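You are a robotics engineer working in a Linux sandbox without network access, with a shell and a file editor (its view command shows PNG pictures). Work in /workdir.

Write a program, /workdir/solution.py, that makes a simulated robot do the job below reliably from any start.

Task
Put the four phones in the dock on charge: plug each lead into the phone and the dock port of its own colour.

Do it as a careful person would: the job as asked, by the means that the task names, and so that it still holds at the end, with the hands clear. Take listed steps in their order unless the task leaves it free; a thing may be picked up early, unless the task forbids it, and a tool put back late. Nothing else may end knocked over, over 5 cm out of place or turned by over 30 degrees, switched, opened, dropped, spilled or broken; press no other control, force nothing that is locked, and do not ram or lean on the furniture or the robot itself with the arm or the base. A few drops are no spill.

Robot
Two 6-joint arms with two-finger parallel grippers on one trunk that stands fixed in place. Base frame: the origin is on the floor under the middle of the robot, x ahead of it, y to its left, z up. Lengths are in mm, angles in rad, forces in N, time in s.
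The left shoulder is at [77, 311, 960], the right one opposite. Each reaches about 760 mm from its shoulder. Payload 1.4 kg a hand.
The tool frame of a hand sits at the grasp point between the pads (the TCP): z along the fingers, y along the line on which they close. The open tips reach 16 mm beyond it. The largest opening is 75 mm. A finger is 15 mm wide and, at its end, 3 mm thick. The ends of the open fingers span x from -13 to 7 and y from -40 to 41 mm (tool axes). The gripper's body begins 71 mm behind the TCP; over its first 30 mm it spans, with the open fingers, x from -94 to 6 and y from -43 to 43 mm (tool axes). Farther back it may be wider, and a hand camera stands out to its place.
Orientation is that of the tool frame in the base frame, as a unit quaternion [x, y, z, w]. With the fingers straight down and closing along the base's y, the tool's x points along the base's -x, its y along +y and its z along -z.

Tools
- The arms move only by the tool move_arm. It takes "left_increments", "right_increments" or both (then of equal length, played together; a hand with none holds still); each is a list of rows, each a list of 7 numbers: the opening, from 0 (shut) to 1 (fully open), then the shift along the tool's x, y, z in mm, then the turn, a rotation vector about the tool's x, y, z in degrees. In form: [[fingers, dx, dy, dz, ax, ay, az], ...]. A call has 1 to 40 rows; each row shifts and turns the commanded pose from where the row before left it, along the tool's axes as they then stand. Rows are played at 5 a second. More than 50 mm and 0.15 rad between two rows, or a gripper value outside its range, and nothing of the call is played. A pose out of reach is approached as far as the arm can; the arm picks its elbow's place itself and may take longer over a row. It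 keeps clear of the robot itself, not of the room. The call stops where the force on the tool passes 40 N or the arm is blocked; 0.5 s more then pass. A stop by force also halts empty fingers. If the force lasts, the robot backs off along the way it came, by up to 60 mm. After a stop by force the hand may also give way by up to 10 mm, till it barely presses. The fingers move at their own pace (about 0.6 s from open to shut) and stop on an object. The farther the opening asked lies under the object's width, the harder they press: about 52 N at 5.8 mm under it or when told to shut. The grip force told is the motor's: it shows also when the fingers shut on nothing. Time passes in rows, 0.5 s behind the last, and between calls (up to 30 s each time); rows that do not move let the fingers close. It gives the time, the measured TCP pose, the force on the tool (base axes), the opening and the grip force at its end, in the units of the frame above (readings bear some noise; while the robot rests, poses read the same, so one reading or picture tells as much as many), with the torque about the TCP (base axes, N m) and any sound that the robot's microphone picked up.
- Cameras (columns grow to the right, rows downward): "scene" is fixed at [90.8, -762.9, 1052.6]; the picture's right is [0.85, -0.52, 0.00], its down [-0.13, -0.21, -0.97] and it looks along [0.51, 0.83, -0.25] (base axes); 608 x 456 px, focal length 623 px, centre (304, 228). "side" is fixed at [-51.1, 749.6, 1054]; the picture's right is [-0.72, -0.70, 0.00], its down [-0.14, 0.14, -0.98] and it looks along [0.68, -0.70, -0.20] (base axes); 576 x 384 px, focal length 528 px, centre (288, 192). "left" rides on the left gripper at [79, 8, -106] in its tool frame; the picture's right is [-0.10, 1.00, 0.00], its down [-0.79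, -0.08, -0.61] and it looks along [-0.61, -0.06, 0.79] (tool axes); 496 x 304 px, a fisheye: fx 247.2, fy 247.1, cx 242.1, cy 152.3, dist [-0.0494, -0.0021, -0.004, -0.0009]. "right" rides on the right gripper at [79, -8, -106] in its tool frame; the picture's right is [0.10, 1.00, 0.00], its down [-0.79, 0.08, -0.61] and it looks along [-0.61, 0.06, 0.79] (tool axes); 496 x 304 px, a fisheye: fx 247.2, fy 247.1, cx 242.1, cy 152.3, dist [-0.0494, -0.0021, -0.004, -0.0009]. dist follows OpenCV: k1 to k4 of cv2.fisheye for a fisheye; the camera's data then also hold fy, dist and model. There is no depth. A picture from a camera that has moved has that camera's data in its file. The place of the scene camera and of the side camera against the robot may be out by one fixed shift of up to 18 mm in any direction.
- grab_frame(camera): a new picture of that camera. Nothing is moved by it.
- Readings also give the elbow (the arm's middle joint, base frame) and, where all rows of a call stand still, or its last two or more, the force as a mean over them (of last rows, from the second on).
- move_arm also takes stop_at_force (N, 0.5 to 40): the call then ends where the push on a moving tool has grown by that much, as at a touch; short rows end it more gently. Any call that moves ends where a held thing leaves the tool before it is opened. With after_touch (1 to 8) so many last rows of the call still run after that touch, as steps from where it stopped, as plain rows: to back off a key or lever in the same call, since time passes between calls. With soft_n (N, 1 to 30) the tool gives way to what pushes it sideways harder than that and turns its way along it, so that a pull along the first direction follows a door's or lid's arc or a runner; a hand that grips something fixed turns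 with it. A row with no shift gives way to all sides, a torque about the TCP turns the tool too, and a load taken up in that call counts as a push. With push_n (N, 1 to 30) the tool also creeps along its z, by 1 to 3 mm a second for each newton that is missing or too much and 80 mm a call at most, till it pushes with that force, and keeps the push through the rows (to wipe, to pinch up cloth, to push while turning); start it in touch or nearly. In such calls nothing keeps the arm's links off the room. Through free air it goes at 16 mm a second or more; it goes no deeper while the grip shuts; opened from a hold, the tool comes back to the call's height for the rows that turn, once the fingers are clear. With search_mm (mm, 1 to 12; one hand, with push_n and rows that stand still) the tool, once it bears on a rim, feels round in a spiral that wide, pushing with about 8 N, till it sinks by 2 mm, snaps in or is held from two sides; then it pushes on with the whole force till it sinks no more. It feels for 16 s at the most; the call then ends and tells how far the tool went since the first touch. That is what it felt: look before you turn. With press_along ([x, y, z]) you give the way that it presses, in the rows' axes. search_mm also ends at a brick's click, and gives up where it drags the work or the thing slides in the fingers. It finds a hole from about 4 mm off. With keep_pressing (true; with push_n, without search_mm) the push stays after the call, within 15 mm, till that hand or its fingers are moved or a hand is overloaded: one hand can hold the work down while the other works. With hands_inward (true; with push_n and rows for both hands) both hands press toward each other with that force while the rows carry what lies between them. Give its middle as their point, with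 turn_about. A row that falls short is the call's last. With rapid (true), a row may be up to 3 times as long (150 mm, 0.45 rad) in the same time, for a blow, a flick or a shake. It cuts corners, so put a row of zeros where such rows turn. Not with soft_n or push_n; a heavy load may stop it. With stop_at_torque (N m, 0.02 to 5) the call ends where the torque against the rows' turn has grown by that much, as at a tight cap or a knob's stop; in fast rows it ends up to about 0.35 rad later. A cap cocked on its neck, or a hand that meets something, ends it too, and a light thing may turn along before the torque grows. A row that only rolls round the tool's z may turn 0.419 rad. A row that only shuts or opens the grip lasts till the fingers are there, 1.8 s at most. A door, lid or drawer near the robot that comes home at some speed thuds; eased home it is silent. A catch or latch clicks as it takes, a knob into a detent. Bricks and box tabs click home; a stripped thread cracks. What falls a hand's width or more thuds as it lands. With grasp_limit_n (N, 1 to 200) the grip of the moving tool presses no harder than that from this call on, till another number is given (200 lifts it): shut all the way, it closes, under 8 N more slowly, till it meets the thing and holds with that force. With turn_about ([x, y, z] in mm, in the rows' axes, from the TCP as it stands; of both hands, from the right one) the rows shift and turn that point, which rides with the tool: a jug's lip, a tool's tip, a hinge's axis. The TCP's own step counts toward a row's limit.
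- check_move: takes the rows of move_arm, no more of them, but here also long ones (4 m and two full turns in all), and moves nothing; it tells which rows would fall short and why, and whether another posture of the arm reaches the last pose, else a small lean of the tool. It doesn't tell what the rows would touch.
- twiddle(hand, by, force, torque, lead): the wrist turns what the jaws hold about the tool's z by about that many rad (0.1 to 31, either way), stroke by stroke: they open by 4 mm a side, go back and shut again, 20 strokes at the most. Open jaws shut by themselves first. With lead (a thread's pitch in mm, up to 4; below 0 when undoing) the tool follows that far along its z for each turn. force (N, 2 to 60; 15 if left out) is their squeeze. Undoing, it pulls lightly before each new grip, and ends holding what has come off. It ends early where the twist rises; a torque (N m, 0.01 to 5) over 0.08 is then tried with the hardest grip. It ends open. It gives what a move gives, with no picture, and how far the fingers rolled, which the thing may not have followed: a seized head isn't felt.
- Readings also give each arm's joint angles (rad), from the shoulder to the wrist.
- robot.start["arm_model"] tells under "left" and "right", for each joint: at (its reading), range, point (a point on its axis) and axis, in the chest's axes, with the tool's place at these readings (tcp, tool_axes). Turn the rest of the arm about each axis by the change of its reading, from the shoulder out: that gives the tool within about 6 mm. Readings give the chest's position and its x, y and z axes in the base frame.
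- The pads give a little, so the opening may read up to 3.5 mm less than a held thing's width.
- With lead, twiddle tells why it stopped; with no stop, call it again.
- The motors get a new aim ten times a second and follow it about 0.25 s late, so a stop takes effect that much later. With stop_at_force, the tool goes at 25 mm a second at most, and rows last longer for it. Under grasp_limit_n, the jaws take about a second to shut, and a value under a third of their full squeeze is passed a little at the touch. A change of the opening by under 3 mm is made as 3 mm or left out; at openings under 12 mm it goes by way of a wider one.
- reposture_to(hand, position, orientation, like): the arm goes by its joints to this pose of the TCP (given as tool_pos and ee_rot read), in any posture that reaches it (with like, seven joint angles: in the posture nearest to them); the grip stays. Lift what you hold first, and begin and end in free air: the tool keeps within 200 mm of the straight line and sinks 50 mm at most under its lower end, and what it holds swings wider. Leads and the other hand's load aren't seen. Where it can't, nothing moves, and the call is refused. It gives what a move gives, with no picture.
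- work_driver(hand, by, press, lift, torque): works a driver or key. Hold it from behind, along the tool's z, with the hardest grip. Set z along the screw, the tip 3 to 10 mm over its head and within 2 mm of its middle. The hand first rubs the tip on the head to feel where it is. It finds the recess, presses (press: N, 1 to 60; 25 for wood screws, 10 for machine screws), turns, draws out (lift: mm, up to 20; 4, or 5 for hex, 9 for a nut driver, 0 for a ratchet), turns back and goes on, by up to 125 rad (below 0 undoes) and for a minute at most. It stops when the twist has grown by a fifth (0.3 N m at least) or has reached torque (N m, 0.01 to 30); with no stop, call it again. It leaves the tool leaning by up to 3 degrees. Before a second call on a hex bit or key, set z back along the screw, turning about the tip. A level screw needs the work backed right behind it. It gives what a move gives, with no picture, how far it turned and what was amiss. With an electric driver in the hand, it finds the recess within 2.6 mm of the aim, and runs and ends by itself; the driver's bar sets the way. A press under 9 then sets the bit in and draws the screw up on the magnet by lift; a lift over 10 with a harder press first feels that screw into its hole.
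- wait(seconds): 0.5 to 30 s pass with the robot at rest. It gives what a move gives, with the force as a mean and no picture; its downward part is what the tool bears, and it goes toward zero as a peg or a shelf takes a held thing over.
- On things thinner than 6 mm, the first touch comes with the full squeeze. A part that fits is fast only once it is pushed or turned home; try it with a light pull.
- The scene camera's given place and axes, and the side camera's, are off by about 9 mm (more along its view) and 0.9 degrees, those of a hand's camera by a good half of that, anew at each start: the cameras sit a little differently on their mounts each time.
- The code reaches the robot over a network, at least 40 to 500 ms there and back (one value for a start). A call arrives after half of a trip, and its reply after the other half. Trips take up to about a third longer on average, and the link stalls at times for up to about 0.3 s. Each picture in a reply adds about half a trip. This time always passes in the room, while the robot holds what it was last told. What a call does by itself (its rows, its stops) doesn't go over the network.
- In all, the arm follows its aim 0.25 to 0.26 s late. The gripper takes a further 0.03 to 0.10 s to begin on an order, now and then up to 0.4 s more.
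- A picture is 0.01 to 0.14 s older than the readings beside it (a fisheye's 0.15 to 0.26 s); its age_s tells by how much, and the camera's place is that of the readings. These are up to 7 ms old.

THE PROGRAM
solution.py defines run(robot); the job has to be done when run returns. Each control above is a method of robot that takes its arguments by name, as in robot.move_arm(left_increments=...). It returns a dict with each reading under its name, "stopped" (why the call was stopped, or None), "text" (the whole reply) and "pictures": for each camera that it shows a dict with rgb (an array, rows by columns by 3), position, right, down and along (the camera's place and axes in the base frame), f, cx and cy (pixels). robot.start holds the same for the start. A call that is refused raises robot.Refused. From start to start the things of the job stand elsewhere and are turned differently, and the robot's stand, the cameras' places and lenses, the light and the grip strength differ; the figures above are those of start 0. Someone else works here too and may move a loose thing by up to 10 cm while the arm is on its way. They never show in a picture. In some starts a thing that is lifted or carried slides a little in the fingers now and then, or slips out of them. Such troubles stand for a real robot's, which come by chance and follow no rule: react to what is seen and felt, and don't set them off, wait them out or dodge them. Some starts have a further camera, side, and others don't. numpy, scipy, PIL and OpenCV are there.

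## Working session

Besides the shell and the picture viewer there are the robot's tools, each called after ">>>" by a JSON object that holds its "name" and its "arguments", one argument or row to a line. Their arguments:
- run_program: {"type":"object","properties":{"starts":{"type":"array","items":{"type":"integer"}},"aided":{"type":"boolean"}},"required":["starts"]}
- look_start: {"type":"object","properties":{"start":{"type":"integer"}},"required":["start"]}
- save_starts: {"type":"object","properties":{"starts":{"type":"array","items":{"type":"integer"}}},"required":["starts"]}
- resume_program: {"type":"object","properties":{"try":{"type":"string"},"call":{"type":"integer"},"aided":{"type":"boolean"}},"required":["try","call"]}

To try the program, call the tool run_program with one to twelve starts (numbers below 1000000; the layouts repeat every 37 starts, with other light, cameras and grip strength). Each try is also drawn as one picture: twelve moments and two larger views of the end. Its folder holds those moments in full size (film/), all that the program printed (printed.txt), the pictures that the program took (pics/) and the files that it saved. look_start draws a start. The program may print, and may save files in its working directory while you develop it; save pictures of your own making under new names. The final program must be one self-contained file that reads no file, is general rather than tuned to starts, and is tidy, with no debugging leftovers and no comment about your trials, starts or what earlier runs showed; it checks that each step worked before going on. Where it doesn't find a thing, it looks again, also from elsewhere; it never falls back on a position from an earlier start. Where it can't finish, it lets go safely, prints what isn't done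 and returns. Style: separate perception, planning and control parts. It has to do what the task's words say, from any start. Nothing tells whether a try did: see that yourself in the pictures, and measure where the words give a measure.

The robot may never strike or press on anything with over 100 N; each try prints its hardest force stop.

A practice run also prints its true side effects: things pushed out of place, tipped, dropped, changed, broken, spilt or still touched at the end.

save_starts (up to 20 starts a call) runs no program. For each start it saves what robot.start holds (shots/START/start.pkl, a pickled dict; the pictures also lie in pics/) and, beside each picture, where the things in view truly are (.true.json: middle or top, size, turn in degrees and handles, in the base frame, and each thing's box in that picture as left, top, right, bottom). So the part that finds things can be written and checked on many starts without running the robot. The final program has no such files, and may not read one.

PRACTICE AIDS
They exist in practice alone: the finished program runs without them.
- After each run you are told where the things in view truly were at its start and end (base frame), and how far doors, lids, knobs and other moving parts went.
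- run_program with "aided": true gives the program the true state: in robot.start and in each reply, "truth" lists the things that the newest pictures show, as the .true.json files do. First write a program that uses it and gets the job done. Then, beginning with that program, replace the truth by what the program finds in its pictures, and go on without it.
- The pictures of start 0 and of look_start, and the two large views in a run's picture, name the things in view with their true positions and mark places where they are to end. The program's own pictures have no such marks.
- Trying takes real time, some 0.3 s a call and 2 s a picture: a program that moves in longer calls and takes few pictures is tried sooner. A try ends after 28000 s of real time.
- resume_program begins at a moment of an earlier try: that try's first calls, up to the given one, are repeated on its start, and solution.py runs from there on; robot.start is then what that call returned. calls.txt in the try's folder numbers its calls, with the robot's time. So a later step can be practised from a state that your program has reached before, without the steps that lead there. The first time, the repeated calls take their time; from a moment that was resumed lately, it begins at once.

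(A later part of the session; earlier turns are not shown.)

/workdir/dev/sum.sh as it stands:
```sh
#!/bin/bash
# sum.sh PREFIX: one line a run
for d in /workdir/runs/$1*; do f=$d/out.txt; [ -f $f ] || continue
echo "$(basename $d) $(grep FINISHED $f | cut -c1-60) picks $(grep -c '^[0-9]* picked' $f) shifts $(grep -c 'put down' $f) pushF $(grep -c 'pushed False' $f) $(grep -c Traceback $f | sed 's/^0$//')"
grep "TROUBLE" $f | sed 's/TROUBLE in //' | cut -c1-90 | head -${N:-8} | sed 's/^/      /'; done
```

>>> {"name": "run_program", "arguments": {
  "starts": [150,151,152,157,158,159,161,163,167,168,169,170],
  "aided": true
}}

```text
start 150: the program ran to its end; ended at 1571 s after 1177 calls; force stops 0; side effects: none; picture: runs/073_start150/film.png
truly, at the start (base frame, mm): yellow lead middle [398.0, 293.0, 722.0]; wide yellow plug middle [489.0, 299.0, 725.0], turned -99.0 degrees; slim yellow plug middle [476.0, 253.0, 724.0], turned -103.0 degrees; purple lead middle [513.0, 277.0, 722.0]; wide purple plug middle [598.0, 259.0, 724.0], turned -115.0 degrees; slim purple plug middle [582.0, 221.0, 724.0], turned -116.0 degrees; green lead middle [400.0, -300.0, 722.0]; wide green plug middle [486.0, -284.0, 724.0], turned -93.0 degrees; slim green plug middle [484.0, -326.0, 724.0], turned -93.0 degrees; orange lead middle [514.0, -338.0, 722.0]; wide orange plug middle [595.0, -315.0, 724.0], turned -127.0 degrees; slim orange plug middle [570.0, -348.0, 724.0], turned -127.0 degrees; ultraviolet curing lamp plug middle [690.0, 508.0, 805.0], turned 0.0 degrees
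truly, at the end (base frame, mm): yellow lead middle [346.0, 117.0, 738.0]; wide yellow plug middle [414.0, 131.0, 729.0], turned 3.0 degrees; slim yellow plug middle [427.0, 90.0, 771.0], turned -86.0 degrees; purple lead middle [355.0, 17.0, 733.0]; wide purple plug middle [432.0, 49.0, 742.0], turned -86.0 degrees; slim purple plug middle [435.0, 8.0, 771.0], turned -86.0 degrees; green lead middle [422.0, -116.0, 737.0]; wide green plug middle [443.0, -115.0, 742.0], turned -86.0 degrees; slim green plug middle [440.0, -74.0, 771.0], turned -86.0 degrees; orange lead middle [479.0, -222.0, 754.0]; wide orange plug middle [494.0, -327.0, 724.0], turned 117.0 degrees; slim orange plug middle [446.0, -156.0, 771.0], turned -86.0 degrees; orange phone middle [528.0, -150.0, 771.0], turned -86.0 degrees; yellow phone middle [509.0, 96.0, 771.0], turned -86.0 degrees; microfibre cloth middle [696.0, -377.0, 723.0], its own corners [[765.0, -444.0, 723.0], [761.0, -314.0, 725.0], [631.0, -313.0, 723.0], [635.0, -442.0, 723.0]], 100% lying open; ultraviolet curing lamp middle [695.0, 280.0, 752.0], turned -90.0 degrees
truly, parts that move: curing lamp key slides from 0 (shut) to 2 (open) mm: -0 at the start, -0 to -0 on the way, -0 at the end
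Setback: the grip closed to 8.0 mm on the wide plug.
Setback: the grip closed to 8.0 mm on the wide plug.
Setback: the grip closed to 8.0 mm on the wide plug.
Setback: the grip closed to 8.1 mm on the wide plug.
Setback: the grip closed to 8.0 mm on the wide plug.
Setback: the grip closed to 8.0 mm on the wide plug.
Setback: the grip closed to 8.1 mm on the wide plug.
Setback: the grip closed to 8.0 mm on the wide plug.
Setback: the grip closed to 8.1 mm on the wide plug.
Not done: the wide plug of the yellow lead is not in its port.
Not done: the wide plug of the orange lead is not in its port.

start 151: the program ran to its end; ended at 2152 s after 1895 calls; force stops 0; side effects: none; picture: runs/073_start151/film.png
truly, at the start (base frame, mm): yellow lead middle [345.0, 436.0, 722.0]; wide yellow plug middle [424.0, 474.0, 724.0], turned -78.0 degrees; slim yellow plug middle [433.0, 433.0, 724.0], turned -78.0 degrees; purple lead middle [410.0, 351.0, 722.0]; wide purple plug middle [494.0, 377.0, 724.0], turned -86.0 degrees; slim purple plug middle [497.0, 336.0, 724.0], turned -86.0 degrees; green lead middle [414.0, -127.0, 722.0]; wide green plug middle [497.0, -98.0, 724.0], turned -85.0 degrees; slim green plug middle [502.0, -140.0, 724.0], turned -85.0 degrees; orange lead middle [282.0, -249.0, 722.0]; wide orange plug middle [346.0, -189.0, 724.0], turned -61.0 degrees; slim orange plug middle [367.0, -226.0, 724.0], turned -61.0 degrees; yellow phone middle [447.0, 245.0, 771.0], turned -93.0 degrees; purple phone middle [443.0, 163.0, 771.0], turned -93.0 degrees; green phone middle [439.0, 81.0, 771.0], turned -93.0 degrees; charging dock middle [444.0, 122.0, 748.0], turned -93.0 degrees
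truly, at the end (base frame, mm): yellow lead middle [286.0, 269.0, 738.0]; wide yellow plug middle [368.0, 290.0, 742.0], turned -93.0 degrees; slim yellow plug middle [366.0, 249.0, 771.0], turned -93.0 degrees; purple lead middle [282.0, 186.0, 737.0]; wide purple plug middle [364.0, 208.0, 742.0], turned -93.0 degrees; slim purple plug middle [362.0, 167.0, 771.0], turned -93.0 degrees; green lead middle [347.0, 47.0, 763.0]; wide green plug middle [354.0, 46.0, 742.0], turned -96.0 degrees; slim green plug middle [359.0, 86.0, 771.0], turned -93.0 degrees; orange lead middle [334.0, 20.0, 749.0]; wide orange plug middle [292.0, -51.0, 725.0], turned -32.0 degrees; slim orange plug middle [354.0, 4.0, 771.0], turned -93.0 degrees; curing lamp key middle [595.0, 390.0, 784.0], slid to -0.0 (shut 0.0, open 2.0); ultraviolet curing lamp middle [595.0, 430.0, 752.0], turned -90.0 degrees; yellow phone middle [449.0, 245.0, 771.0], turned -93.0 degrees; green circuit board middle [575.0, 280.0, 721.0], turned 85.0 degrees
truly, parts that move: curing lamp key slides from 0 (shut) to 2 (open) mm: -0 at the start, -0 to -0 on the way, -0 at the end
Setback: the plug has tipped in the fingers.
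Not done: the wide plug of the orange lead is not in its port.

start 152: the program ran to its end; ended at 1751 s after 1251 calls; force stops 0; side effects: none; picture: runs/073_start152/film.png
truly, at the start (base frame, mm): yellow lead middle [379.0, 282.0, 722.0]; wide yellow plug middle [443.0, 342.0, 724.0], turned -60.0 degrees; slim yellow plug middle [464.0, 306.0, 724.0], turned -60.0 degrees; purple lead middle [459.0, 269.0, 725.0]; wide purple plug middle [543.0, 298.0, 724.0], turned -87.0 degrees; slim purple plug middle [545.0, 256.0, 724.0], turned -87.0 degrees; green lead middle [395.0, -234.0, 722.0]; wide green plug middle [479.0, -210.0, 724.0], turned -87.0 degrees; slim green plug middle [481.0, -252.0, 724.0], turned -87.0 degrees; orange lead middle [334.0, -331.0, 722.0]; wide orange plug middle [414.0, -293.0, 724.0], turned -79.0 degrees; slim orange plug middle [422.0, -334.0, 724.0], turned -79.0 degrees; orange phone middle [437.0, -104.0, 771.0], turned -99.0 degrees; green phone middle [450.0, -23.0, 771.0], turned -99.0 degrees; charging dock middle [459.0, 17.0, 748.0], turned -99.0 degrees; purple phone middle [462.0, 58.0, 771.0], turned -99.0 degrees
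truly, at the end (base frame, mm): yellow lead middle [317.0, 177.0, 735.0]; wide yellow plug middle [400.0, 192.0, 742.0], turned -99.0 degrees; slim yellow plug middle [394.0, 151.0, 771.0], turned -99.0 degrees; purple lead middle [305.0, 95.0, 737.0]; wide purple plug middle [388.0, 111.0, 742.0], turned -99.0 degrees; slim purple plug middle [382.0, 70.0, 771.0], turned -98.0 degrees; green lead middle [344.0, -44.0, 747.0]; wide green plug middle [364.0, -52.0, 742.0], turned -99.0 degrees; slim green plug middle [370.0, -11.0, 771.0], turned -99.0 degrees; orange lead middle [343.0, -128.0, 752.0]; wide orange plug middle [350.0, -133.0, 741.0], turned -98.0 degrees; slim orange plug middle [358.0, -91.0, 771.0], turned -99.0 degrees; yellow phone middle [475.0, 139.0, 771.0], turned -99.0 degrees; curing lamp key middle [645.0, 290.0, 784.0], slid to -0.0 (shut 0.0, open 2.0); ultraviolet curing lamp middle [645.0, 330.0, 752.0], turned -90.0 degrees; green circuit board middle [625.0, 180.0, 721.0], turned 85.0 degrees
truly, parts that move: curing lamp key slides from 0 (shut) to 2 (open) mm: -0 at the start, -0 to -0 on the way, -0 at the end
Setback: the plug does not show between the fingers.
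Setback: the plug would not go in.

start 157: the program ran to its end; ended at 1336 s after 943 calls; force stops 0; side effects: none; picture: runs/073_start157/film.png
truly, at the start (base frame, mm): yellow lead middle [468.0, 382.0, 722.0]; wide yellow plug middle [544.0, 425.0, 724.0], turned -74.0 degrees; slim yellow plug middle [556.0, 385.0, 724.0], turned -74.0 degrees; purple lead middle [388.0, 310.0, 722.0]; wide purple plug middle [476.0, 307.0, 724.0], turned -106.0 degrees; slim purple plug middle [465.0, 267.0, 724.0], turned -106.0 degrees; green lead middle [461.0, -181.0, 722.0]; wide green plug middle [548.0, -166.0, 724.0], turned -94.0 degrees; slim green plug middle [545.0, -208.0, 724.0], turned -94.0 degrees; orange lead middle [360.0, -283.0, 722.0]; wide orange plug middle [441.0, -247.0, 724.0], turned -80.0 degrees; slim orange plug middle [449.0, -288.0, 724.0], turned -80.0 degrees; yellow phone middle [514.0, 168.0, 771.0], turned -90.0 degrees; purple phone middle [513.0, 86.0, 771.0], turned -90.0 degrees; charging dock middle [516.0, 45.0, 748.0], turned -90.0 degrees; green phone middle [512.0, 4.0, 771.0], turned -90.0 degrees
truly, at the end (base frame, mm): yellow lead middle [350.0, 185.0, 739.0]; wide yellow plug middle [432.0, 210.0, 742.0], turned -91.0 degrees; slim yellow plug middle [432.0, 169.0, 771.0], turned -90.0 degrees; purple lead middle [350.0, 103.0, 739.0]; wide purple plug middle [431.0, 128.0, 742.0], turned -91.0 degrees; slim purple plug middle [431.0, 88.0, 771.0], turned -90.0 degrees; green lead middle [416.0, -33.0, 758.0]; wide green plug middle [430.0, -36.0, 742.0], turned -91.0 degrees; slim green plug middle [431.0, 6.0, 771.0], turned -91.0 degrees; orange lead middle [411.0, -117.0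, 741.0]; wide orange plug middle [429.0, -118.0, 742.0], turned -91.0 degrees; slim orange plug middle [430.0, -78.0, 771.0], turned -91.0 degrees; curing lamp key middle [645.0, 340.0, 784.0], slid to -0.0 (shut 0.0, open 2.0); ultraviolet curing lamp middle [645.0, 380.0, 752.0], turned -90.0 degrees; yellow phone middle [514.0, 169.0, 771.0], turned -90.0 degrees; microfibre cloth middle [646.0, -277.0, 723.0], its own corners [[715.0, -344.0, 723.0], [711.0, -214.0, 725.0], [581.0, -213.0, 723.0], [585.0, -342.0, 723.0]], 100% lying open
truly, parts that move: curing lamp key slides from 0 (shut) to 2 (open) mm: -0 at the start, -0 to -0 on the way, -0 at the end

start 158: the program ran to its end; ended at 1436 s after 866 calls; force stops 0; side effects: none; picture: runs/073_start158/film.png
truly, at the start (base frame, mm): yellow lead middle [439.0, 392.0, 722.0]; wide yellow plug middle [527.0, 392.0, 724.0], turned -104.0 degrees; slim yellow plug middle [517.0, 351.0, 724.0], turned -104.0 degrees; purple lead middle [445.0, 279.0, 722.0]; wide purple plug middle [531.0, 293.0, 724.0], turned -94.0 degrees; slim purple plug middle [529.0, 251.0, 724.0], turned -94.0 degrees; green lead middle [424.0, -238.0, 722.0]; wide green plug middle [509.0, -215.0, 724.0], turned -88.0 degrees; slim green plug middle [511.0, -257.0, 724.0], turned -88.0 degrees; orange lead middle [457.0, -323.0, 722.0]; wide orange plug middle [542.0, -300.0, 724.0], turned -89.0 degrees; slim orange plug middle [543.0, -342.0, 724.0], turned -89.0 degrees; ultraviolet curing lamp plug middle [640.0, 558.0, 805.0], turned 0.0 degrees; ultraviolet curing lamp cord middle [636.0, 484.0, 732.0]; ultraviolet curing lamp middle [645.0, 330.0, 752.0], turned -90.0 degrees
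truly, at the end (base frame, mm): yellow lead middle [330.0, 129.0, 736.0]; wide yellow plug middle [410.0, 158.0, 742.0], turned -88.0 degrees; slim yellow plug middle [412.0, 117.0, 771.0], turned -88.0 degrees; purple lead middle [332.0, 48.0, 736.0]; wide purple plug middle [413.0, 76.0, 742.0], turned -88.0 degrees; slim purple plug middle [413.0, 36.0, 771.0], turned -88.0 degrees; green lead middle [397.0, -88.0, 737.0]; wide green plug middle [418.0, -87.0, 742.0], turned -90.0 degrees; slim green plug middle [417.0, -48.0, 771.0], turned -89.0 degrees; orange lead middle [415.0, -163.0, 756.0]; wide orange plug middle [421.0, -170.0, 741.0], turned -88.0 degrees; slim orange plug middle [420.0, -128.0, 771.0], turned -88.0 degrees; orange phone middle [502.0, -125.0, 771.0], turned -88.0 degrees; yellow phone middle [494.0, 120.0, 771.0], turned -88.0 degrees; curing lamp key middle [645.0, 290.0, 784.0], slid to -0.0 (shut 0.0, open 2.0); ultraviolet curing lamp middle [645.0, 330.0, 752.0], turned -90.0 degrees
truly, parts that move: curing lamp key slides from 0 (shut) to 2 (open) mm: -0 at the start, -0 to -0 on the way, -0 at the end

start 159: the program ran to its end; ended at 1599 s after 1215 calls; force stops 0; side effects: none; picture: runs/073_start159/film.png
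truly, at the start (base frame, mm): yellow lead middle [355.0, 371.0, 722.0]; wide yellow plug middle [443.0, 375.0, 724.0], turned -101.0 degrees; slim yellow plug middle [435.0, 333.0, 724.0], turned -101.0 degrees; purple lead middle [360.0, 288.0, 722.0]; wide purple plug middle [448.0, 296.0, 724.0], turned -99.0 degrees; slim purple plug middle [442.0, 255.0, 724.0], turned -99.0 degrees; green lead middle [376.0, -296.0, 723.0]; wide green plug middle [442.0, -233.0, 724.0], turned -60.0 degrees; slim green plug middle [452.0, -264.0, 725.0], turned -48.0 degrees; orange lead middle [442.0, -337.0, 724.0]; wide orange plug middle [530.0, -329.0, 724.0], turned -98.0 degrees; slim orange plug middle [523.0, -371.0, 724.0], turned -99.0 degrees; orange phone middle [505.0, -117.0, 771.0], turned -82.0 degrees; green phone middle [494.0, -36.0, 771.0], turned -82.0 degrees; yellow phone middle [470.0, 127.0, 771.0], turned -82.0 degrees; purple phone middle [482.0, 45.0, 771.0], turned -82.0 degrees
truly, at the end (base frame, mm): yellow lead middle [308.0, 117.0, 734.0]; wide yellow plug middle [383.0, 155.0, 742.0], turned -82.0 degrees; slim yellow plug middle [389.0, 115.0, 771.0], turned -81.0 degrees; purple lead middle [319.0, 37.0, 734.0]; wide purple plug middle [395.0, 74.0, 742.0], turned -82.0 degrees; slim purple plug middle [400.0, 34.0, 771.0], turned -81.0 degrees; green lead middle [375.0, -102.0, 742.0]; wide green plug middle [419.0, -89.0, 742.0], turned 99.0 degrees; slim green plug middle [414.0, -48.0, 771.0], turned -83.0 degrees; orange lead middle [411.0, -169.0, 739.0]; wide orange plug middle [431.0, -170.0, 743.0], turned -82.0 degrees; slim orange plug middle [426.0, -129.0, 771.0], turned -81.0 degrees; orange phone middle [507.0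, -117.0, 771.0], turned -82.0 degrees; microfibre cloth middle [646.0, -327.0, 723.0], its own corners [[715.0, -394.0, 723.0], [711.0, -264.0, 725.0], [581.0, -263.0, 723.0], [586.0, -392.0, 723.0]], 100% lying open; yellow phone middle [471.0, 127.0, 771.0], turned -82.0 degrees; ultraviolet curing lamp middle [645.0, 330.0, 752.0], turned -90.0 degrees
truly, parts that move: curing lamp key slides from 0 (shut) to 2 (open) mm: -0 at the start, -0 to -0 on the way, -0 at the end; new phone battery pull tab turns from -9 (shut) to 180 (open) degrees: -9 at the start, -9 to -9 on the way, -9 at the end
Setback: the plug would not go in.
Setback: the grip closed to 16.8 mm on the wide plug.

start 161: the program ran to its end; ended at 1878 s after 1404 calls; force stops 0; side effects: none; picture: runs/073_start161/film.png
truly, at the start (base frame, mm): yellow lead middle [453.0, 425.0, 722.0]; wide yellow plug middle [510.0, 492.0, 724.0], turned -54.0 degrees; slim yellow plug middle [535.0, 458.0, 724.0], turned -54.0 degrees; purple lead middle [411.0, 358.0, 722.0]; wide purple plug middle [497.0, 377.0, 724.0], turned -90.0 degrees; slim purple plug middle [496.0, 335.0, 724.0], turned -92.0 degrees; green lead middle [343.0, -140.0, 722.0]; wide green plug middle [429.0, -122.0, 724.0], turned -92.0 degrees; slim green plug middle [428.0, -164.0, 724.0], turned -92.0 degrees; orange lead middle [546.0, -125.0, 722.0]; wide orange plug middle [624.0, -84.0, 724.0], turned -76.0 degrees; slim orange plug middle [634.0, -125.0, 724.0], turned -76.0 degrees; ultraviolet curing lamp plug middle [640.0, 658.0, 805.0], turned 0.0 degrees; ultraviolet curing lamp cord middle [636.0, 584.0, 732.0]
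truly, at the end (base frame, mm): yellow lead middle [337.0, 259.0, 738.0]; wide yellow plug middle [420.0, 280.0, 742.0], turned -94.0 degrees; slim yellow plug middle [418.0, 239.0, 771.0], turned -94.0 degrees; purple lead middle [332.0, 177.0, 737.0]; wide purple plug middle [415.0, 198.0, 742.0], turned -94.0 degrees; slim purple plug middle [412.0, 158.0, 771.0], turned -94.0 degrees; green lead middle [383.0, -43.0, 739.0]; wide green plug middle [362.0, -190.0, 724.0], turned 176.0 degrees; slim green plug middle [405.0, 72.0, 770.0], turned -84.0 degrees; orange lead middle [393.0, -44.0, 756.0]; wide orange plug middle [398.0, -47.0, 742.0], turned -93.0 degrees; slim orange plug middle [402.0, -5.0, 771.0], turned -94.0 degrees; curing lamp key middle [645.0, 390.0, 784.0], slid to -0.0 (shut 0.0, open 2.0); ultraviolet curing lamp middle [645.0, 430.0, 752.0], turned -90.0 degrees; yellow phone middle [500.0, 234.0, 771.0], turned -94.0 degrees; green circuit board middle [625.0, 280.0, 721.0], turned 85.0 degrees
truly, parts that move: curing lamp key slides from 0 (shut) to 2 (open) mm: -0 at the start, -0 to -0 on the way, -0 at the end; new phone battery pull tab turns from -9 (shut) to 180 (open) degrees: -9 at the start, -9 to -9 on the way, -9 at the end
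Not done: the wide plug of the green lead is not in its port.
Not done: the slim plug of the green lead is not in its port.

start 163: the program ran to its end; ended at 1460 s after 1094 calls; force stops 0; side effects: none; picture: runs/073_start163/film.png
truly, at the start (base frame, mm): yellow lead middle [374.0, 391.0, 722.0]; wide yellow plug middle [444.0, 445.0, 724.0], turned -66.0 degrees; slim yellow plug middle [461.0, 406.0, 724.0], turned -66.0 degrees; purple lead middle [339.0, 300.0, 722.0]; wide purple plug middle [419.0, 336.0, 724.0], turned -80.0 degrees; slim purple plug middle [427.0, 294.0, 724.0], turned -80.0 degrees; green lead middle [479.0, -147.0, 722.0]; wide green plug middle [567.0, -139.0, 724.0], turned -99.0 degrees; slim green plug middle [561.0, -180.0, 724.0], turned -99.0 degrees; orange lead middle [358.0, -246.0, 722.0]; wide orange plug middle [442.0, -269.0, 724.0], turned -119.0 degrees; slim orange plug middle [422.0, -306.0, 724.0], turned -119.0 degrees; orange phone middle [414.0, -75.0, 772.0], turned -90.0 degrees; green phone middle [414.0, 6.0, 772.0], turned -90.0 degrees; yellow phone middle [414.0, 170.0, 771.0], turned -90.0 degrees; purple phone middle [414.0, 88.0, 771.0], turned -90.0 degrees
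truly, at the end (base frame, mm): yellow lead middle [271.0, 209.0, 735.0]; wide yellow plug middle [350.0, 238.0, 742.0], turned -88.0 degrees; slim yellow plug middle [352.0, 197.0, 771.0], turned -88.0 degrees; purple lead middle [274.0, 127.0, 735.0]; wide purple plug middle [354.0, 156.0, 742.0], turned -88.0 degrees; slim purple plug middle [355.0, 116.0, 771.0], turned -88.0 degrees; green lead middle [341.0, -9.0, 744.0]; wide green plug middle [360.0, -8.0, 742.0], turned -88.0 degrees; slim green plug middle [359.0, 32.0, 771.0], turned -88.0 degrees; orange lead middle [359.0, -86.0, 756.0]; wide orange plug middle [363.0, -90.0, 742.0], turned -88.0 degrees; slim orange plug middle [362.0, -48.0, 771.0], turned -88.0 degrees; yellow phone middle [434.0, 200.0, 771.0], turned -88.0 degrees; curing lamp key middle [595.0, 340.0, 784.0], slid to -0.0 (shut 0.0, open 2.0); ultraviolet curing lamp middle [595.0, 380.0, 752.0], turned -90.0 degrees; microfibre cloth middle [596.0, -277.0, 723.0], its own corners [[665.0, -344.0, 723.0], [661.0, -214.0, 725.0], [531.0, -213.0, 723.0], [535.0, -342.0, 723.0]], 100% lying open
truly, parts that move: curing lamp key slides from 0 (shut) to 2 (open) mm: -0 at the start, -0 to -0 on the way, -0 at the end; new phone battery pull tab turns from -9 (shut) to 180 (open) degrees: -9 at the start, -9 to -9 on the way, -9 at the end

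start 167: the program ran to its end; ended at 1223 s after 705 calls; force stops 1, the hardest at 40 N; side effects: none; picture: runs/073_start167/film.png
truly, at the start (base frame, mm): yellow lead middle [524.0, 341.0, 722.0]; wide yellow plug middle [608.0, 365.0, 724.0], turned -88.0 degrees; slim yellow plug middle [610.0, 323.0, 724.0], turned -88.0 degrees; purple lead middle [416.0, 268.0, 722.0]; wide purple plug middle [502.0, 289.0, 724.0], turned -90.0 degrees; slim purple plug middle [502.0, 247.0, 724.0], turned -90.0 degrees; green lead middle [503.0, -261.0, 722.0]; wide green plug middle [581.0, -221.0, 724.0], turned -77.0 degrees; slim green plug middle [591.0, -262.0, 724.0], turned -77.0 degrees; orange lead middle [407.0, -307.0, 722.0]; wide orange plug middle [493.0, -326.0, 724.0], turned -116.0 degrees; slim orange plug middle [475.0, -364.0, 724.0], turned -116.0 degrees; orange phone middle [523.0, -119.0, 771.0], turned -96.0 degrees; green phone middle [532.0, -37.0, 771.0], turned -96.0 degrees; ultraviolet curing lamp plug middle [690.0, 558.0, 805.0], turned 0.0 degrees; purple phone middle [541.0, 44.0, 771.0], turned -96.0 degrees
truly, at the end (base frame, mm): yellow lead middle [389.0, 154.0, 738.0]; wide yellow plug middle [473.0, 172.0, 742.0], turned -94.0 degrees; slim yellow plug middle [469.0, 131.0, 771.0], turned -95.0 degrees; purple lead middle [383.0, 71.0, 737.0]; wide purple plug middle [466.0, 90.0, 742.0], turned -94.0 degrees; slim purple plug middle [462.0, 50.0, 771.0], turned -94.0 degrees; green lead middle [432.0, -72.0, 737.0]; wide green plug middle [454.0, -74.0, 742.0], turned -96.0 degrees; slim green plug middle [457.0, -34.0, 771.0], turned -95.0 degrees; orange lead middle [430.0, -154.0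, 741.0]; wide orange plug middle [447.0, -156.0, 741.0], turned -95.0 degrees; slim orange plug middle [451.0, -116.0, 771.0], turned -94.0 degrees; curing lamp key middle [695.0, 290.0, 784.0], slid to -0.0 (shut 0.0, open 2.0); ultraviolet curing lamp middle [695.0, 330.0, 752.0], turned -90.0 degrees; yellow phone middle [551.0, 125.0, 771.0], turned -95.0 degrees; orange phone middle [533.0, -122.0, 771.0], turned -94.0 degrees
truly, parts that move: curing lamp key slides from 0 (shut) to 2 (open) mm: -0 at the start, -0 to -0 on the way, -0 at the end

start 168: the program ran to its end; ended at 1694 s after 1199 calls; force stops 0; side effects: none; picture: runs/073_start168/film.png
truly, at the start (base frame, mm): yellow lead middle [476.0, 276.0, 722.0]; wide yellow plug middle [533.0, 343.0, 724.0], turned -54.0 degrees; slim yellow plug middle [558.0, 309.0, 724.0], turned -54.0 degrees; purple lead middle [564.0, 304.0, 723.0]; wide purple plug middle [652.0, 321.0, 724.0], turned -101.0 degrees; slim purple plug middle [644.0, 280.0, 724.0], turned -101.0 degrees; green lead middle [421.0, -237.0, 722.0]; wide green plug middle [505.0, -211.0, 724.0], turned -86.0 degrees; slim green plug middle [508.0, -253.0, 724.0], turned -86.0 degrees; orange lead middle [674.0, -230.0, 722.0]; wide orange plug middle [755.0, -194.0, 724.0], turned -80.0 degrees; slim orange plug middle [762.0, -235.0, 724.0], turned -80.0 degrees; orange phone middle [570.0, -117.0, 771.0], turned -89.0 degrees; green phone middle [569.0, -35.0, 771.0], turned -89.0 degrees; charging dock middle [571.0, 6.0, 748.0], turned -89.0 degrees; purple phone middle [567.0, 47.0, 771.0], turned -89.0 degrees
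truly, at the end (base frame, mm): yellow lead middle [403.0, 140.0, 733.0]; wide yellow plug middle [483.0, 169.0, 742.0], turned -89.0 degrees; slim yellow plug middle [482.0, 129.0, 771.0], turned -89.0 degrees; purple lead middle [406.0, 53.0, 735.0]; wide purple plug middle [484.0, 87.0, 742.0], turned -89.0 degrees; slim purple plug middle [484.0, 47.0, 771.0], turned -89.0 degrees; green lead middle [502.0, -235.0, 723.0]; wide green plug middle [404.0, -245.0, 724.0], turned 80.0 degrees; slim green plug middle [479.0, -144.0, 726.0], turned -4.0 degrees; orange lead middle [477.0, -162.0, 746.0]; wide orange plug middle [489.0, -160.0, 742.0], turned -89.0 degrees; slim orange plug middle [489.0, -119.0, 771.0], turned -89.0 degrees; orange phone middle [571.0, -118.0, 771.0], turned -89.0 degrees; yellow phone middle [564.0, 130.0, 771.0], turned -89.0 degrees; curing lamp key middle [745.0, 290.0, 784.0], slid to -0.0 (shut 0.0, open 2.0); ultraviolet curing lamp middle [745.0, 330.0, 752.0], turned -90.0 degrees
truly, parts that move: curing lamp key slides from 0 (shut) to 2 (open) mm: -0 at the start, -0 to -0 on the way, -0 at the end; new phone battery pull tab turns from -9 (shut) to 180 (open) degrees: -9 at the start, -9 to -9 on the way, -9 at the end
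Setback: the grip closed to 0.0 mm on the wide plug.
Setback: the grip closed to 0.0 mm on the wide plug.
Setback: the grip closed to 0.0 mm on the wide plug.
Not done: the wide plug of the green lead is not in its port.
Not done: the slim plug of the green lead is not in its port.

start 169: the program ran to its end; ended at 1283 s after 913 calls; force stops 0; side effects: none; picture: runs/073_start169/film.png
truly, at the start (base frame, mm): yellow lead middle [329.0, 435.0, 722.0]; wide yellow plug middle [413.0, 409.0, 724.0], turned -122.0 degrees; slim yellow plug middle [391.0, 373.0, 724.0], turned -122.0 degrees; purple lead middle [444.0, 299.0, 722.0]; wide purple plug middle [527.0, 329.0, 724.0], turned -84.0 degrees; slim purple plug middle [532.0, 287.0, 724.0], turned -84.0 degrees; green lead middle [548.0, -156.0, 722.0]; wide green plug middle [632.0, -130.0, 724.0], turned -87.0 degrees; slim green plug middle [634.0, -172.0, 724.0], turned -87.0 degrees; orange lead middle [395.0, -297.0, 722.0]; wide orange plug middle [483.0, -290.0, 724.0], turned -99.0 degrees; slim orange plug middle [476.0, -331.0, 724.0], turned -99.0 degrees; orange phone middle [481.0, -65.0, 772.0], turned -95.0 degrees; yellow phone middle [504.0, 179.0, 771.0], turned -95.0 degrees; purple phone middle [496.0, 98.0, 771.0], turned -95.0 degrees; green phone middle [489.0, 16.0, 772.0], turned -95.0 degrees
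truly, at the end (base frame, mm): yellow lead middle [344.0, 226.0, 739.0]; wide yellow plug middle [428.0, 244.0, 742.0], turned -95.0 degrees; slim yellow plug middle [424.0, 204.0, 771.0], turned -96.0 degrees; purple lead middle [337.0, 144.0, 738.0]; wide purple plug middle [420.0, 163.0, 742.0], turned -95.0 degrees; slim purple plug middle [416.0, 122.0, 771.0], turned -95.0 degrees; green lead middle [384.0, 3.0, 738.0]; wide green plug middle [405.0, -1.0, 742.0], turned -95.0 degrees; slim green plug middle [409.0, 40.0, 771.0], turned -96.0 degrees; orange lead middle [391.0, -78.0, 754.0]; wide orange plug middle [396.0, -82.0, 742.0], turned -95.0 degrees; slim orange plug middle [402.0, -41.0, 771.0], turned -95.0 degrees; curing lamp key middle [645.0, 340.0, 784.0], slid to -0.0 (shut 0.0, open 2.0); ultraviolet curing lamp middle [645.0, 380.0, 752.0], turned -90.0 degrees; yellow phone middle [506.0, 195.0, 771.0], turned -96.0 degrees; green circuit board middle [625.0, 230.0, 721.0], turned 85.0 degrees
truly, parts that move: curing lamp key slides from 0 (shut) to 2 (open) mm: -0 at the start, -0 to -0 on the way, -0 at the end; new phone battery pull tab turns from -9 (shut) to 180 (open) degrees: -9 at the start, -9 to -9 on the way, -9 at the end

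start 170: the program ran to its end; ended at 1280 s after 931 calls; force stops 0; side effects: none; picture: runs/073_start170/film.png
truly, at the start (base frame, mm): yellow lead middle [492.0, 324.0, 722.0]; wide yellow plug middle [576.0, 352.0, 724.0], turned -85.0 degrees; slim yellow plug middle [580.0, 310.0, 724.0], turned -85.0 degrees; purple lead middle [556.0, 178.0, 722.0]; wide purple plug middle [625.0, 232.0, 724.0], turned -66.0 degrees; slim purple plug middle [643.0, 194.0, 724.0], turned -66.0 degrees; green lead middle [466.0, -255.0, 722.0]; wide green plug middle [554.0, -257.0, 724.0], turned -105.0 degrees; slim green plug middle [543.0, -298.0, 724.0], turned -105.0 degrees; orange lead middle [530.0, -426.0, 722.0]; wide orange plug middle [606.0, -383.0, 724.0], turned -74.0 degrees; slim orange plug middle [618.0, -423.0, 724.0], turned -74.0 degrees
truly, at the end (base frame, mm): yellow lead middle [401.0, 109.0, 733.0]; wide yellow plug middle [482.0, 131.0, 742.0], turned -94.0 degrees; slim yellow plug middle [479.0, 91.0, 771.0], turned -94.0 degrees; purple lead middle [396.0, 27.0, 733.0]; wide purple plug middle [477.0, 49.0, 742.0], turned -94.0 degrees; slim purple plug middle [475.0, 8.0, 771.0], turned -94.0 degrees; green lead middle [446.0, -114.0, 737.0]; wide green plug middle [467.0, -115.0, 742.0], turned -94.0 degrees; slim green plug middle [469.0, -75.0, 771.0], turned -94.0 degrees; orange lead middle [441.0, -193.0, 738.0]; wide orange plug middle [462.0, -197.0, 742.0], turned -94.0 degrees; slim orange plug middle [464.0, -157.0, 771.0], turned -94.0 degrees; orange phone middle [546.0, -162.0, 771.0], turned -94.0 degrees; yellow phone middle [561.0, 85.0, 771.0], turned -94.0 degrees; curing lamp key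 middle [745.0, 240.0, 784.0], slid to -0.0 (shut 0.0, open 2.0); ultraviolet curing lamp middle [745.0, 280.0, 752.0], turned -90.0 degrees
truly, parts that move: curing lamp key slides from 0 (shut) to 2 (open) mm: -0 at the start, -0 to -0 on the way, -0 at the end
```

```bash
cd /workdir; bash dev/sum.sh 073; for d in runs/073*; do echo "== $(basename $d)"; grep -E "seated slim" $d/out.txt | sed -E "s/array\(//g; s/\)//g; s/\. +/ /g; s/\.,/,/g; s/\.\]/]/g; s/ +/ /g; s/\[ /[/g; s/'//g" | awk '!s[$4]++' | sed -E 's/.*seated slim ([a-z]+).*wide: \((.*), slim.*/\1 \2/' | tr '\n' ';'; echo; done
```

```text
073_start150 FINISHED 6 calls 1177 clock 1571.1 picks 7 shifts 2 pushF 2 
      456 close_on the grip closed to 8.0 mm on the wide plug
      495 close_on the grip closed to 8.0 mm on the wide plug
      532 close_on the grip closed to 8.0 mm on the wide plug
      567 close_on the grip closed to 8.1 mm on the wide plug
      898 close_on the grip closed to 8.0 mm on the wide plug
      944 close_on the grip closed to 8.0 mm on the wide plug
      981 close_on the grip closed to 8.1 mm on the wide plug
      1076 close_on the grip closed to 8.0 mm on the wide plug
073_start151 FINISHED 7 calls 1895 clock 2152.3 picks 23 shifts 14 pushF 0 
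      1100 examine_plug the plug has tipped in the fingers
073_start152 FINISHED 8 calls 1251 clock 1751.3 picks 15 shifts 6 pushF 8 
      169 examine_plug the plug does not show between the fingers
      911 insert the plug would not go in
073_start157 FINISHED 8 calls 943 clock 1336.1 picks 11 shifts 3 pushF 1 
073_start158 FINISHED 8 calls 866 clock 1435.4 picks 10 shifts 1 pushF 3 
073_start159 FINISHED 8 calls 1215 clock 1598.9 picks 14 shifts 4 pushF 5 
      1050 insert the plug would not go in
      1105 close_on the grip closed to 16.8 mm on the wide plug
073_start161 FINISHED 6 calls 1404 clock 1878.0 picks 23 shifts 15 pushF 1 
073_start163 FINISHED 8 calls 1094 clock 1460.4 picks 13 shifts 5 pushF 0 
073_start167 FINISHED 8 calls 705 clock 1222.5 picks 9 shifts 1 pushF 1 
073_start168 FINISHED 6 calls 1199 clock 1694.3 picks 10 shifts 4 pushF 0 
      216 close_on the grip closed to 0.0 mm on the wide plug
      256 close_on the grip closed to 0.0 mm on the wide plug
      296 close_on the grip closed to 0.0 mm on the wide plug
073_start169 FINISHED 8 calls 913 clock 1282.6 picks 11 shifts 3 pushF 0 
073_start170 FINISHED 8 calls 931 clock 1280.0 picks 9 shifts 1 pushF 4 
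== 073_start150
purple [-49, 228, 4], 58, 90;yellow [-14, 304, 8], -121, 74;green [-47, -270, 4], -93, 90;orange [22, -297, 4], -157, 90;
== 073_start151
purple [-24, 214, 4], 48, 90;yellow [-12, 287, 4], 42, 90;green [-31, -257, 10], -113, 70;orange [-3, -313, 4], -104, 90;
== 073_start152
purple [-19, 231, 9], 51, 90;yellow [-13, 285, 4], 42, 90;green [-28, -257, 10], -112, 70;orange [7, -313, 4], -101, 90;
== 073_start157
purple [-23, 218, 4], 49, 90;yellow [-3, 292, 4], 41, 90;green [-33, -255, 10], -114, 70;orange [1, -313, 4], -101, 90;
== 073_start158
purple [-21, 219, 4], 49, 90;yellow [-6, 292, 4], 43, 90;green [-47, -271, 4], -91, 90;orange [1, -313, 4], -102, 90;
== 073_start159
purple [-25, 221, 4], 49, 90;yellow [-11, 293, 4], 43, 90;green [-15, -239, 12], -115, 60;orange [5, -312, 4], -103, 90;
== 073_start161
purple [-26, 216, 4], 50, 90;yellow [-13, 288, 4], 43, 90;green [-45, -272, 4], -92, 90;orange [8, -309, 4], -100, 90;
== 073_start163
purple [-26, 216, 4], 49, 90;yellow [-14, 288, 4], 42, 90;green [-29, -255, 10], -115, 70;orange [2, -313, 4], -103, 90;
== 073_start167
purple [-24, 217, 4], 49, 90;yellow [-4, 289, 4], 41, 90;green [-40, -264, 4], -95, 90;orange [2, -313, 4], -102, 90;
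== 073_start168
purple [-24, 235, 10], 50, 81;yellow [-14, 292, 4], 44, 90;green [-33, -254, 10], -118, 70;orange [17, -314, 8], -97, 82;
== 073_start169
purple [-22, 217, 4], 49, 90;yellow [-12, 289, 4], 43, 90;green [-30, -255, 10], -113, 70;orange [1, -314, 4], -101, 90;
== 073_start170
purple [-27, 216, 4], 50, 90;yellow [-16, 290, 4], 44, 90;green [-44, -272, 4], -93, 90;orange [15, -314, 4], -97, 90;
```

```bash
cd /workdir; f(){ sed -E "s/array\(//g; s/\. +/ /g; s/\.,/,/g; s/\.\]/]/g; s/ +/ /g; s/\[ /[/g; s/'//g" | cut -c1-230; }; grep -vE "tip|look|frozen|check|sound|heard" runs/073_start150/out.txt | sed -n 3,62p | f; echo; grep -vE "tip|look|frozen|check|sound|heard" runs/073_start168/out.txt | sed -n 8,50p | f
```

```text
 45 plugs yellow [(slim, [73, 281, 3, -16]), 0.83, 295), (wide, [92, 328, 3, -11]), 0.68, 306)]
 45 lies over yellow wide
 50 plan lift wide [-63 346 0 78 -18 0] 16.0 [-51 465 0 78 -18 0]
 57 touch [-66.2 347.6 0.9 78.1 -18.1 0 ] aim [-65.4 346.6] [-1.6 -1.1 7.5]
58 pinched 1.2
 66 touch [-51.2 465.2 1.2 77.9 -17.6 0 ] aim [-50.9 465.5] [1.7 0.7 6.7]
68 put down [-50.9 465.5 0 78 -18 0 ]
 73 plugs purple [(slim, [175, 236, 4, -30]), 0.86, 349), (wide, [195, 273, 4, -30]), 0.9, 359)]
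73 under dock [-69.2 143.8]
 78 plugs orange [(slim, [104, -332, 4, -41]), 0.91, 305), (wide, [133, -301, 4, -41]), 0.81, 318)]
 81 plugs green [(wide, [30, -252, 4, -8]), 0.87, 274)]
 84 plugs green []
 87 plugs green []
87 under dock [-62.6 0.7]
97 room 0
== connect 1 t 95
97 takers llllrrrr
 100 plugs purple [(slim, [175, 236, 4, -30]), 0.71, 349), (wide, [195, 273, 4, -30]), 0.91, 358)]
 101 grip [158 245 0 -30 -30 0] 27.0
 103 plugs purple [(slim, [175, 235, 3, -32]), 0.71, 175), (wide, [195, 272, 3, -31]), 0.8, 179)]
 109 touch [155 245.7 -0.8 -31.9 -29.6 0 ] aim [156.4 245.9] [-5.9 2 8.7]
 116 touch [157.3 244.7 0.9 -31.9 -30 -0 ] aim [156.7 244.5] [-1.4 -0.1 1.8]
118 picked slim w 11.8 [-0.6 -1 0 ] (0.94, 1.0)
 120 carry [[172, 234, 130]), [-22, 172, 319]), [-22, 172, 295]), [-28, 127, 258]), [-35, 78, 200]), [-40, 38, 130]), [-21, 41, 72]), [-21, 41, 33])]
129 hold [67.3 -163.9 49.2 -0.2 -9.4 -0.1] [-2.1 -1 25.9]
 130 in hand [0 0.1 0 ] ([-31, 42, 33]), -1, 90)
 137 lined up [-1.7 -0.5 0.4 0.2 0 0.1] (272, 0.96) [0.9 -1 4 ] ([-20, 41, 51]), 0, 90)
 147 pushed True [-4.2 2.7 6.2] ([-12, 41, 51]), 0, 90)
159 seated slim purple -0.4 (1.0, 1.0) {wide: ([-49, 228, 4]), 58, 90), slim: ([-12, 41, 51]), 0, 90)}
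 162 plugs purple [(wide, [-44, 239, 5, 59]), 0.96, 298)]
 163 grip [-55 221 0 59 -30 -0] 30.0
 165 plugs purple [(wide, [-41, 243, 5, 58]), 0.64, 182)]
 172 touch [-53.9 222.6 1.3 57.5 -30.1 0.2] aim [-53.9 221.8] [-0.9 -1.4 8.7]
 180 touch [-55.7 221 1.5 58 -30.5 0.5] aim [-55.4 219.6] [-1.7 -0.6 7.7]
182 picked wide w 14.8 [-1.5 -1.2 0.5] (1.0, 1.0)
 184 carry [[-43, 237, 72]), [-23, 123, 72]), [-23, 123, 22])]
192 hold [65.1 -84.1 45.8 15.7 -20.8 -0.3] [-1.2 -1.2 27.6]
 193 in hand [0.1 0.2 0 ] ([-34, 126, 22]), 0, 90)
 202 lined up [-1.2 0.4 -0 0.1 -0 0 ] (158, 0.97) [-0.5 0.1 -1.1] ([-23, 82, 22]), 0, 89)
 214 pushed True [-2.5 1.1 4.9] ([-14, 82, 22]), 0, 89)
226 seated wide purple 0.4 (1.0, 1.0) {wide: ([-14, 82, 22]), 0, 90), slim: ([-13, 41, 51]), 0, 90)}
== connect 0 t 218
 229 plugs yellow [(slim, [56, 418, 4, 17]), 0.69, 316), (wide, [52, 460, 4, -15]), 0.87, 334)]
 230 grip [38 412 0 17 -30 0] 27.0
 232 plugs yellow [(slim, [56, 417, 2, 12]), 0.81, 176), (wide, [52, 461, 3, -16]), 0.8, 187)]
 240 touch [35.2 412 -0.4 12.2 -29.9 -0.2] aim [35.3 412.1] [-1.6 -2 7.9]
242 picked slim w 11.8 [1.5 -1 -0.1] (0.97, 0.97)
 244 carry [[56, 415, 130]), [-5, 251, 315]), [-6, 251, 292]), [-17, 207, 258]), [-30, 159, 200]), [-41, 120, 130]), [-21, 123, 72]), [-21, 123, 33])]
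254 hold [65 -83.3 45.6 15.8 -20.4 -0.3] [-4.1 -1.7 26.6]
 255 in hand [-0.2 -0.4 0 ] ([-34, 124, 32]), -1, 90)
 266 lined up [-2 0.2 0.6 -0 0.1 0.1] (216, 0.92) [-0.4 0.3 0.2] ([-23, 124, 52]), -1, 90)
 280 pushed True [-1.8 -0.2 5 ] ([-13, 124, 51]), -1, 90)
292 seated slim yellow -0.7 (0.95, 0.95) {wide: ([-14, 304, 8]), -121, 74), slim: ([-13, 124, 51]), 0, 90)}
 295 plugs yellow [(wide, [-9, 316, 4, 60]), 0.81, 304)]
 296 grip [-20 297 0 60 -30 0] 30.0
 298 plugs yellow [(wide, [-9, 315, 4, 60]), 0.62, 177)]
 305 touch [-21.5 295.2 0.3 60.1 -30.5 0.5] aim [-21.4 293.7] [0.7 -1.7 8.5]
307 picked wide w 15.0 [1.3 -1.2 0.5] (0.54, 0.54)
 309 carry [[-10, 315, 72]), [-23, 205, 72]), [-23, 205, 22])]
317 hold [65 -3.8 46.5 24.1 -20.8 -0.5] [-1.5 0.4 28 ]

56 under dock [-inf 0]
66 room 0
== connect 1 t 64
66 takers llllrrrr
 69 plugs purple [(slim, [164, 270, 4, -10]), 0.9, 338), (wide, [173, 311, 4, -10]), 0.88, 344)]
 70 grip [145 273 0 -10 -30 0] 27.0
 72 plugs purple [(slim, [166, 269, 2, -12]), 0.72, 173), (wide, [174, 310, 3, -12]), 0.8, 177)]
 78 touch [144.8 272 -0.5 -11.9 -29.7 0 ] aim [144.8 272.9] [-8.5 0.5 8.4]
80 picked slim w 11.7 [-0.3 -0.9 -0.3] (0.85, 0.85)
 82 carry [[164, 268, 130]), [-22, 172, 318]), [-22, 172, 293]), [-28, 127, 257]), [-35, 78, 200]), [-40, 38, 130]), [-21, 41, 72]), [-21, 41, 33])]
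93 hold [63.6 -164.5 46.4 14.9 -20.5 0.5] [0.8 0.8 24.7]
 94 in hand [-0.5 -0.9 0 ] ([-33, 42, 33]), 0, 90)
 103 lined up [-1.5 0.4 0.5 0.1 -0.2 0.1] (272, 0.96) [-1.6 1.3 0.7] ([-22, 42, 52]), 0, 89)
 117 pushed True [-2.3 1.3 0.6] ([-13, 42, 51]), 0, 89)
129 seated slim purple -0.2 (0.94, 0.94) {wide: ([-24, 235, 10]), 50, 81), slim: ([-13, 42, 51]), 0, 90)}
 132 plugs purple [(wide, [-12, 247, 5, 45]), 0.6, 294)]
 133 grip [-28 232 0 45 -30 0] 30.0
 135 plugs purple [(wide, [-10, 249, 5, 49]), 0.45, 177)]
 143 touch [-26.7 232.4 1 49.1 -30.7 0.6] aim [-25.9 230.4] [-4.1 -0.2 6.9]
145 picked wide w 16.1 [0.5 -1.4 1 ] (0.34, 0.34)
 147 carry [[-10, 248, 72]), [-23, 123, 72]), [-23, 123, 22])]
154 hold [63.9 -84.4 45.5 23.2 -20.1 0.1] [-1.8 -0.8 25.7]
 155 in hand [0.3 0.6 0 ] ([-44, 124, 27]), 2, 85)
 164 lined up [-1.4 0 0.2 0.1 0.1 -0.1] (158, 0.96) [0.3 -0.6 -1.3] ([-31, 82, 26]), 1, 85)
 184 pushed True [-4.7 1.5 3.4] ([-21, 83, 24]), 1, 84)
196 seated wide purple 6.9 (0.17, 0.46) {wide: ([-30, 84, 4]), -5, 90), slim: ([-13, 42, 51]), 0, 90)}
199 seated wide purple None (0.11, 0.26) {wide: ([-30, 84, 4]), -5, 90), slim: ([-13, 42, 51]), 0, 90)}
202 seated wide purple None (0.4, 0.4) {wide: ([-30, 84, 4]), -5, 90), slim: ([-13, 42, 51]), 0, 90)}
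208 hold [63.9 -84.4 44.9 23 -20.9 0.6] [0.5 1.2 26.7]
216 TROUBLE in close_on the grip closed to 0.0 mm on the wide plug
-- recover
235 seated wide purple 3.0 (0.08, 0.5) {wide: ([-30, 84, 4]), -5, 90), slim: ([-13, 42, 51]), 0, 90)}
238 seated wide purple None (0.21, 0.32) {wide: ([-30, 84, 4]), -5, 90), slim: ([-13, 42, 51]), 0, 90)}
241 seated wide purple None (0.1, 0.4) {wide: ([-30, 84, 4]), -5, 90), slim: ([-13, 42, 51]), 0, 90)}
248 hold [62.7 -83.3 45.6 22.9 -20.9 0.4] [0.6 0.7 24.9]
256 TROUBLE in close_on the grip closed to 0.0 mm on the wide plug
-- recover
275 seated wide purple None (0.1, 0.42) {wide: ([-30, 84, 4]), -5, 90), slim: ([-13, 42, 51]), 0, 90)}
278 seated wide purple None (0.11, 0.26) {wide: ([-30, 84, 4]), -5, 90), slim: ([-13, 42, 51]), 0, 90)}
281 seated wide purple 6.5 (0.15, 0.45) {wide: ([-30, 84, 4]), -5, 90), slim: ([-13, 42, 51]), 0, 90)}
287 hold [64.4 -84.8 43 23.2 -20.3 0.5] [-1.5 -1.5 27.2]
296 TROUBLE in close_on the grip closed to 0.0 mm on the wide plug
-- recover
```

```bash
cd /workdir; f(){ sed -E "s/array\(//g; s/\. +/ /g; s/\.,/,/g; s/\.\]/]/g; s/ +/ /g; s/\[ /[/g; s/'//g" | cut -c1-200; }; grep -vE "look|frozen|check" runs/073_start150/out.txt | awk '$1>=317 && $1<=460' | f | head -70; cd dev; ls ../runs/073_start168/*.pkl | sed 's/.*\///' | awk -F_ '$1>=130 && $1<=200' | tr '\n' ' '
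```

```text
317 hold [65 -3.8 46.5 24.1 -20.8 -0.5] [-1.5 0.4 28 ]
 318 in hand [-1.4 -2.9 0 ] ([-35, 206, 26]), 179, 76)
 323 lined up [-1.6 0.5 -0.2 -0.1 0.3 -0.1] (117, 0.9) [-2.3 0.6 0.5] ([-23, 165, 29]), 179, 76)
 325 tip~ [-0.2 0.6 -0.3] F [-1.4 1.5 0.7]
 327 tip~ [0.2 1.4 -1 ] F [-2.9 1.2 1.9]
 329 tip [2.8 -0.1 -1.4 -0.1 -0.8 0 ] F [-2.9 -1.9 -2.4] ([-19, 164, 27]), -180, 76)
 331 tip [3 -0.1 -1.6 0.1 -0 0.2] F [-13.7 0.2 0.4] ([-19, 164, 27]), -180, 76)
 333 tip [3.4 -0.3 -1.7 0.3 -0 0.2] F [-9.8 -3.9 -0.5] ([-19, 164, 27]), -180, 76)
 335 tip [3.4 -0.3 -1.7 0.3 -0 0.2] F [-15.5 -2.5 -3.2] ([-19, 164, 27]), -180, 76)
 337 tip [3.8 -0.5 -1.8 0.2 -0 0.1] F [-18.7 -3.7 -2.5] ([-19, 164, 28]), -180, 75)
 338 pushed False [-0.9 0.2 1.2] ([-22, 166, 28]), -180, 76)
 340 in hand [-1.4 -2.9 0 ] ([-37, 208, 24]), -180, 76)
 351 lined up [-2.7 0.5 0 0.4 -0.1 -0.1] (113, 0.89) [0.2 0.2 -1.2] ([-23, 165, 27]), -180, 76)
 353 tip~ [-1.1 0.6 0.4] F [0.7 -1.7 1.2]
 355 tip~ [0.3 -0.4 -0.4] F [-2.7 1.1 1.5]
 357 tip~ [0.3 -0.4 -0.3] F [-1.2 -1.6 0.4]
 359 tip [2.2 -0.3 -0 -0 -0 0.3] F [-8.5 0.8 0.2] ([-19, 163, 28]), -180, 76)
 361 tip [3 -0.6 -0.3 0.2 0.7 0.2] F [-14.6 -0.2 0.6] ([-19, 163, 28]), -180, 75)
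 363 tip [3.1 -0.7 -0.5 0.2 1 0.1] F [-14.3 -3.4 1.7] ([-19, 163, 28]), -180, 75)
 365 tip [3.2 -0.7 -0.4 0.2 0.8 -0 ] F [-15 -4.6 0.9] ([-19, 164, 28]), -180, 75)
 367 tip [3 -0.6 -0.3 0.2 1 0 ] F [-20.4 -0.2 1.3] ([-19, 164, 28]), -180, 74)
 368 pushed False [-1.1 1.1 4.3] ([-21, 165, 27]), -180, 76)
 370 in hand [-1.2 -3 2.3] ([-37, 205, 25]), -180, 76)
 375 lined up [-2.2 -0.3 0.1 -0.1 0.2 0.1] (116, 0.92) [0.5 0.1 1.7] ([-24, 164, 30]), -180, 78)
 377 tip~ [-0.1 -1.1 0.1] F [-0.2 0.8 0.5]
 379 tip~ [0 1.1 0.2] F [-0.8 0.1 -2.2]
 381 tip~ [0.9 0.6 -0.8] F [-2.6 0.7 1.2]
 383 tip [2.7 -0.1 -2.1 -0.2 0.1 -0.2] F [-1.8 -1.5 -4.4] ([-20, 165, 28]), -180, 78)
 385 tip [4.3 -0.7 -3.3 -0.1 0.2 -0.1] F [-11.7 -1.7 -2 ] ([-19, 164, 27]), -180, 77)
 387 tip [4.7 -0.8 -3.5 0 0.6 0 ] F [-14.9 -1.1 3 ] ([-19, 164, 27]), -180, 77)
 389 tip [4.5 -0.7 -3.5 0.1 0.8 -0 ] F [-16.9 -2.7 0.8] ([-19, 164, 27]), -180, 76)
 391 tip [4.5 -0.7 -3.5 0.1 0.9 -0 ] F [-19 -3.8 0.2] ([-19, 164, 27]), -180, 76)
 393 tip [4.2 -0.6 -3.4 0.1 0.9 -0.1] F [-17.8 -7 1.3] ([-19, 164, 27]), -180, 76)
 395 tip [4.4 -0.7 -3.4 0.1 0.9 -0.1] F [-21.7 -3.8 1.4] ([-19, 164, 27]), -180, 76)
 397 tip [2.9 -0.1 -3 0.4 4.8 0.1] F [-19.8 -2.9 -2.5] ([-18, 164, 29]), -180, 72)
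 399 tip [4.7 -0.3 -3 0.4 -3.4 -0.3] F [-16.1 -4.9 1.4] ([-18, 164, 26]), -180, 80)
 401 tip [4.1 -0.3 -3.6 0.6 8.4 -0.1] F [-22.8 -3 2.6] ([-16, 164, 29]), -180, 69)
 403 tip [11.4 -1.7 0.4 2 -9.7 -0 ] F [-11.7 -2.9 -8.4] ([-18, 164, 26]), -178, 79)
 405 tip [9.7 -1.5 -0.7 1 0.2 -0.5] F [-21.1 -4.1 2 ] ([-17, 164, 29]), -179, 69)
 406 pushed True [-2.1 0.9 2.6] ([-20, 163, 30]), -178, 70)
418 seated wide yellow None (0.5, 0.5) {wide: ([-26, 167, 9]), 102, 86), slim: ([-13, 123, 51]), 0, 90)}
421 seated wide yellow None (0.11, 0.2) {wide: ([-26, 167, 9]), 102, 86), slim: ([-13, 123, 51]), 0, 90)}
424 seated wide yellow None (0.35, 0.5) {wide: ([-26, 167, 9]), 102, 86), slim: ([-13, 123, 51]), 0, 90)}
 427 plugs yellow [(wide, [-13, 173, 5, 14]), 0.56, 278)]
 428 grip [-35 168 0 14 -30 0] 25.0
 430 plugs yellow []
 436 touch [-35.7 168 1.1 14.5 -30.4 -0 ] aim [-37 167] [-0.5 -0.9 5.8]
 444 touch [-39.5 161.2 1 15.3 -30.1 0.3] aim [-39 160.9] [-2.9 2.3 8 ]
 453 touch [-40.2 168 1.7 13.8 -30.1 0.1] aim [-40.4 167.8] [-0.7 -1.1 5 ]
456 TROUBLE in close_on the grip closed to 8.0 mm on the wide plug
132_left.pkl 135_left.pkl 144_left.pkl 151_right.pkl 155_left.pkl 158_left.pkl 162_left.pkl 164_left.pkl 171_left.pkl 173_left.pkl 175_left.pkl 177_left.pkl 179_left.pkl 181_left.pkl 183_left.pkl 196_left.pkl 199_left.pkl 
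```

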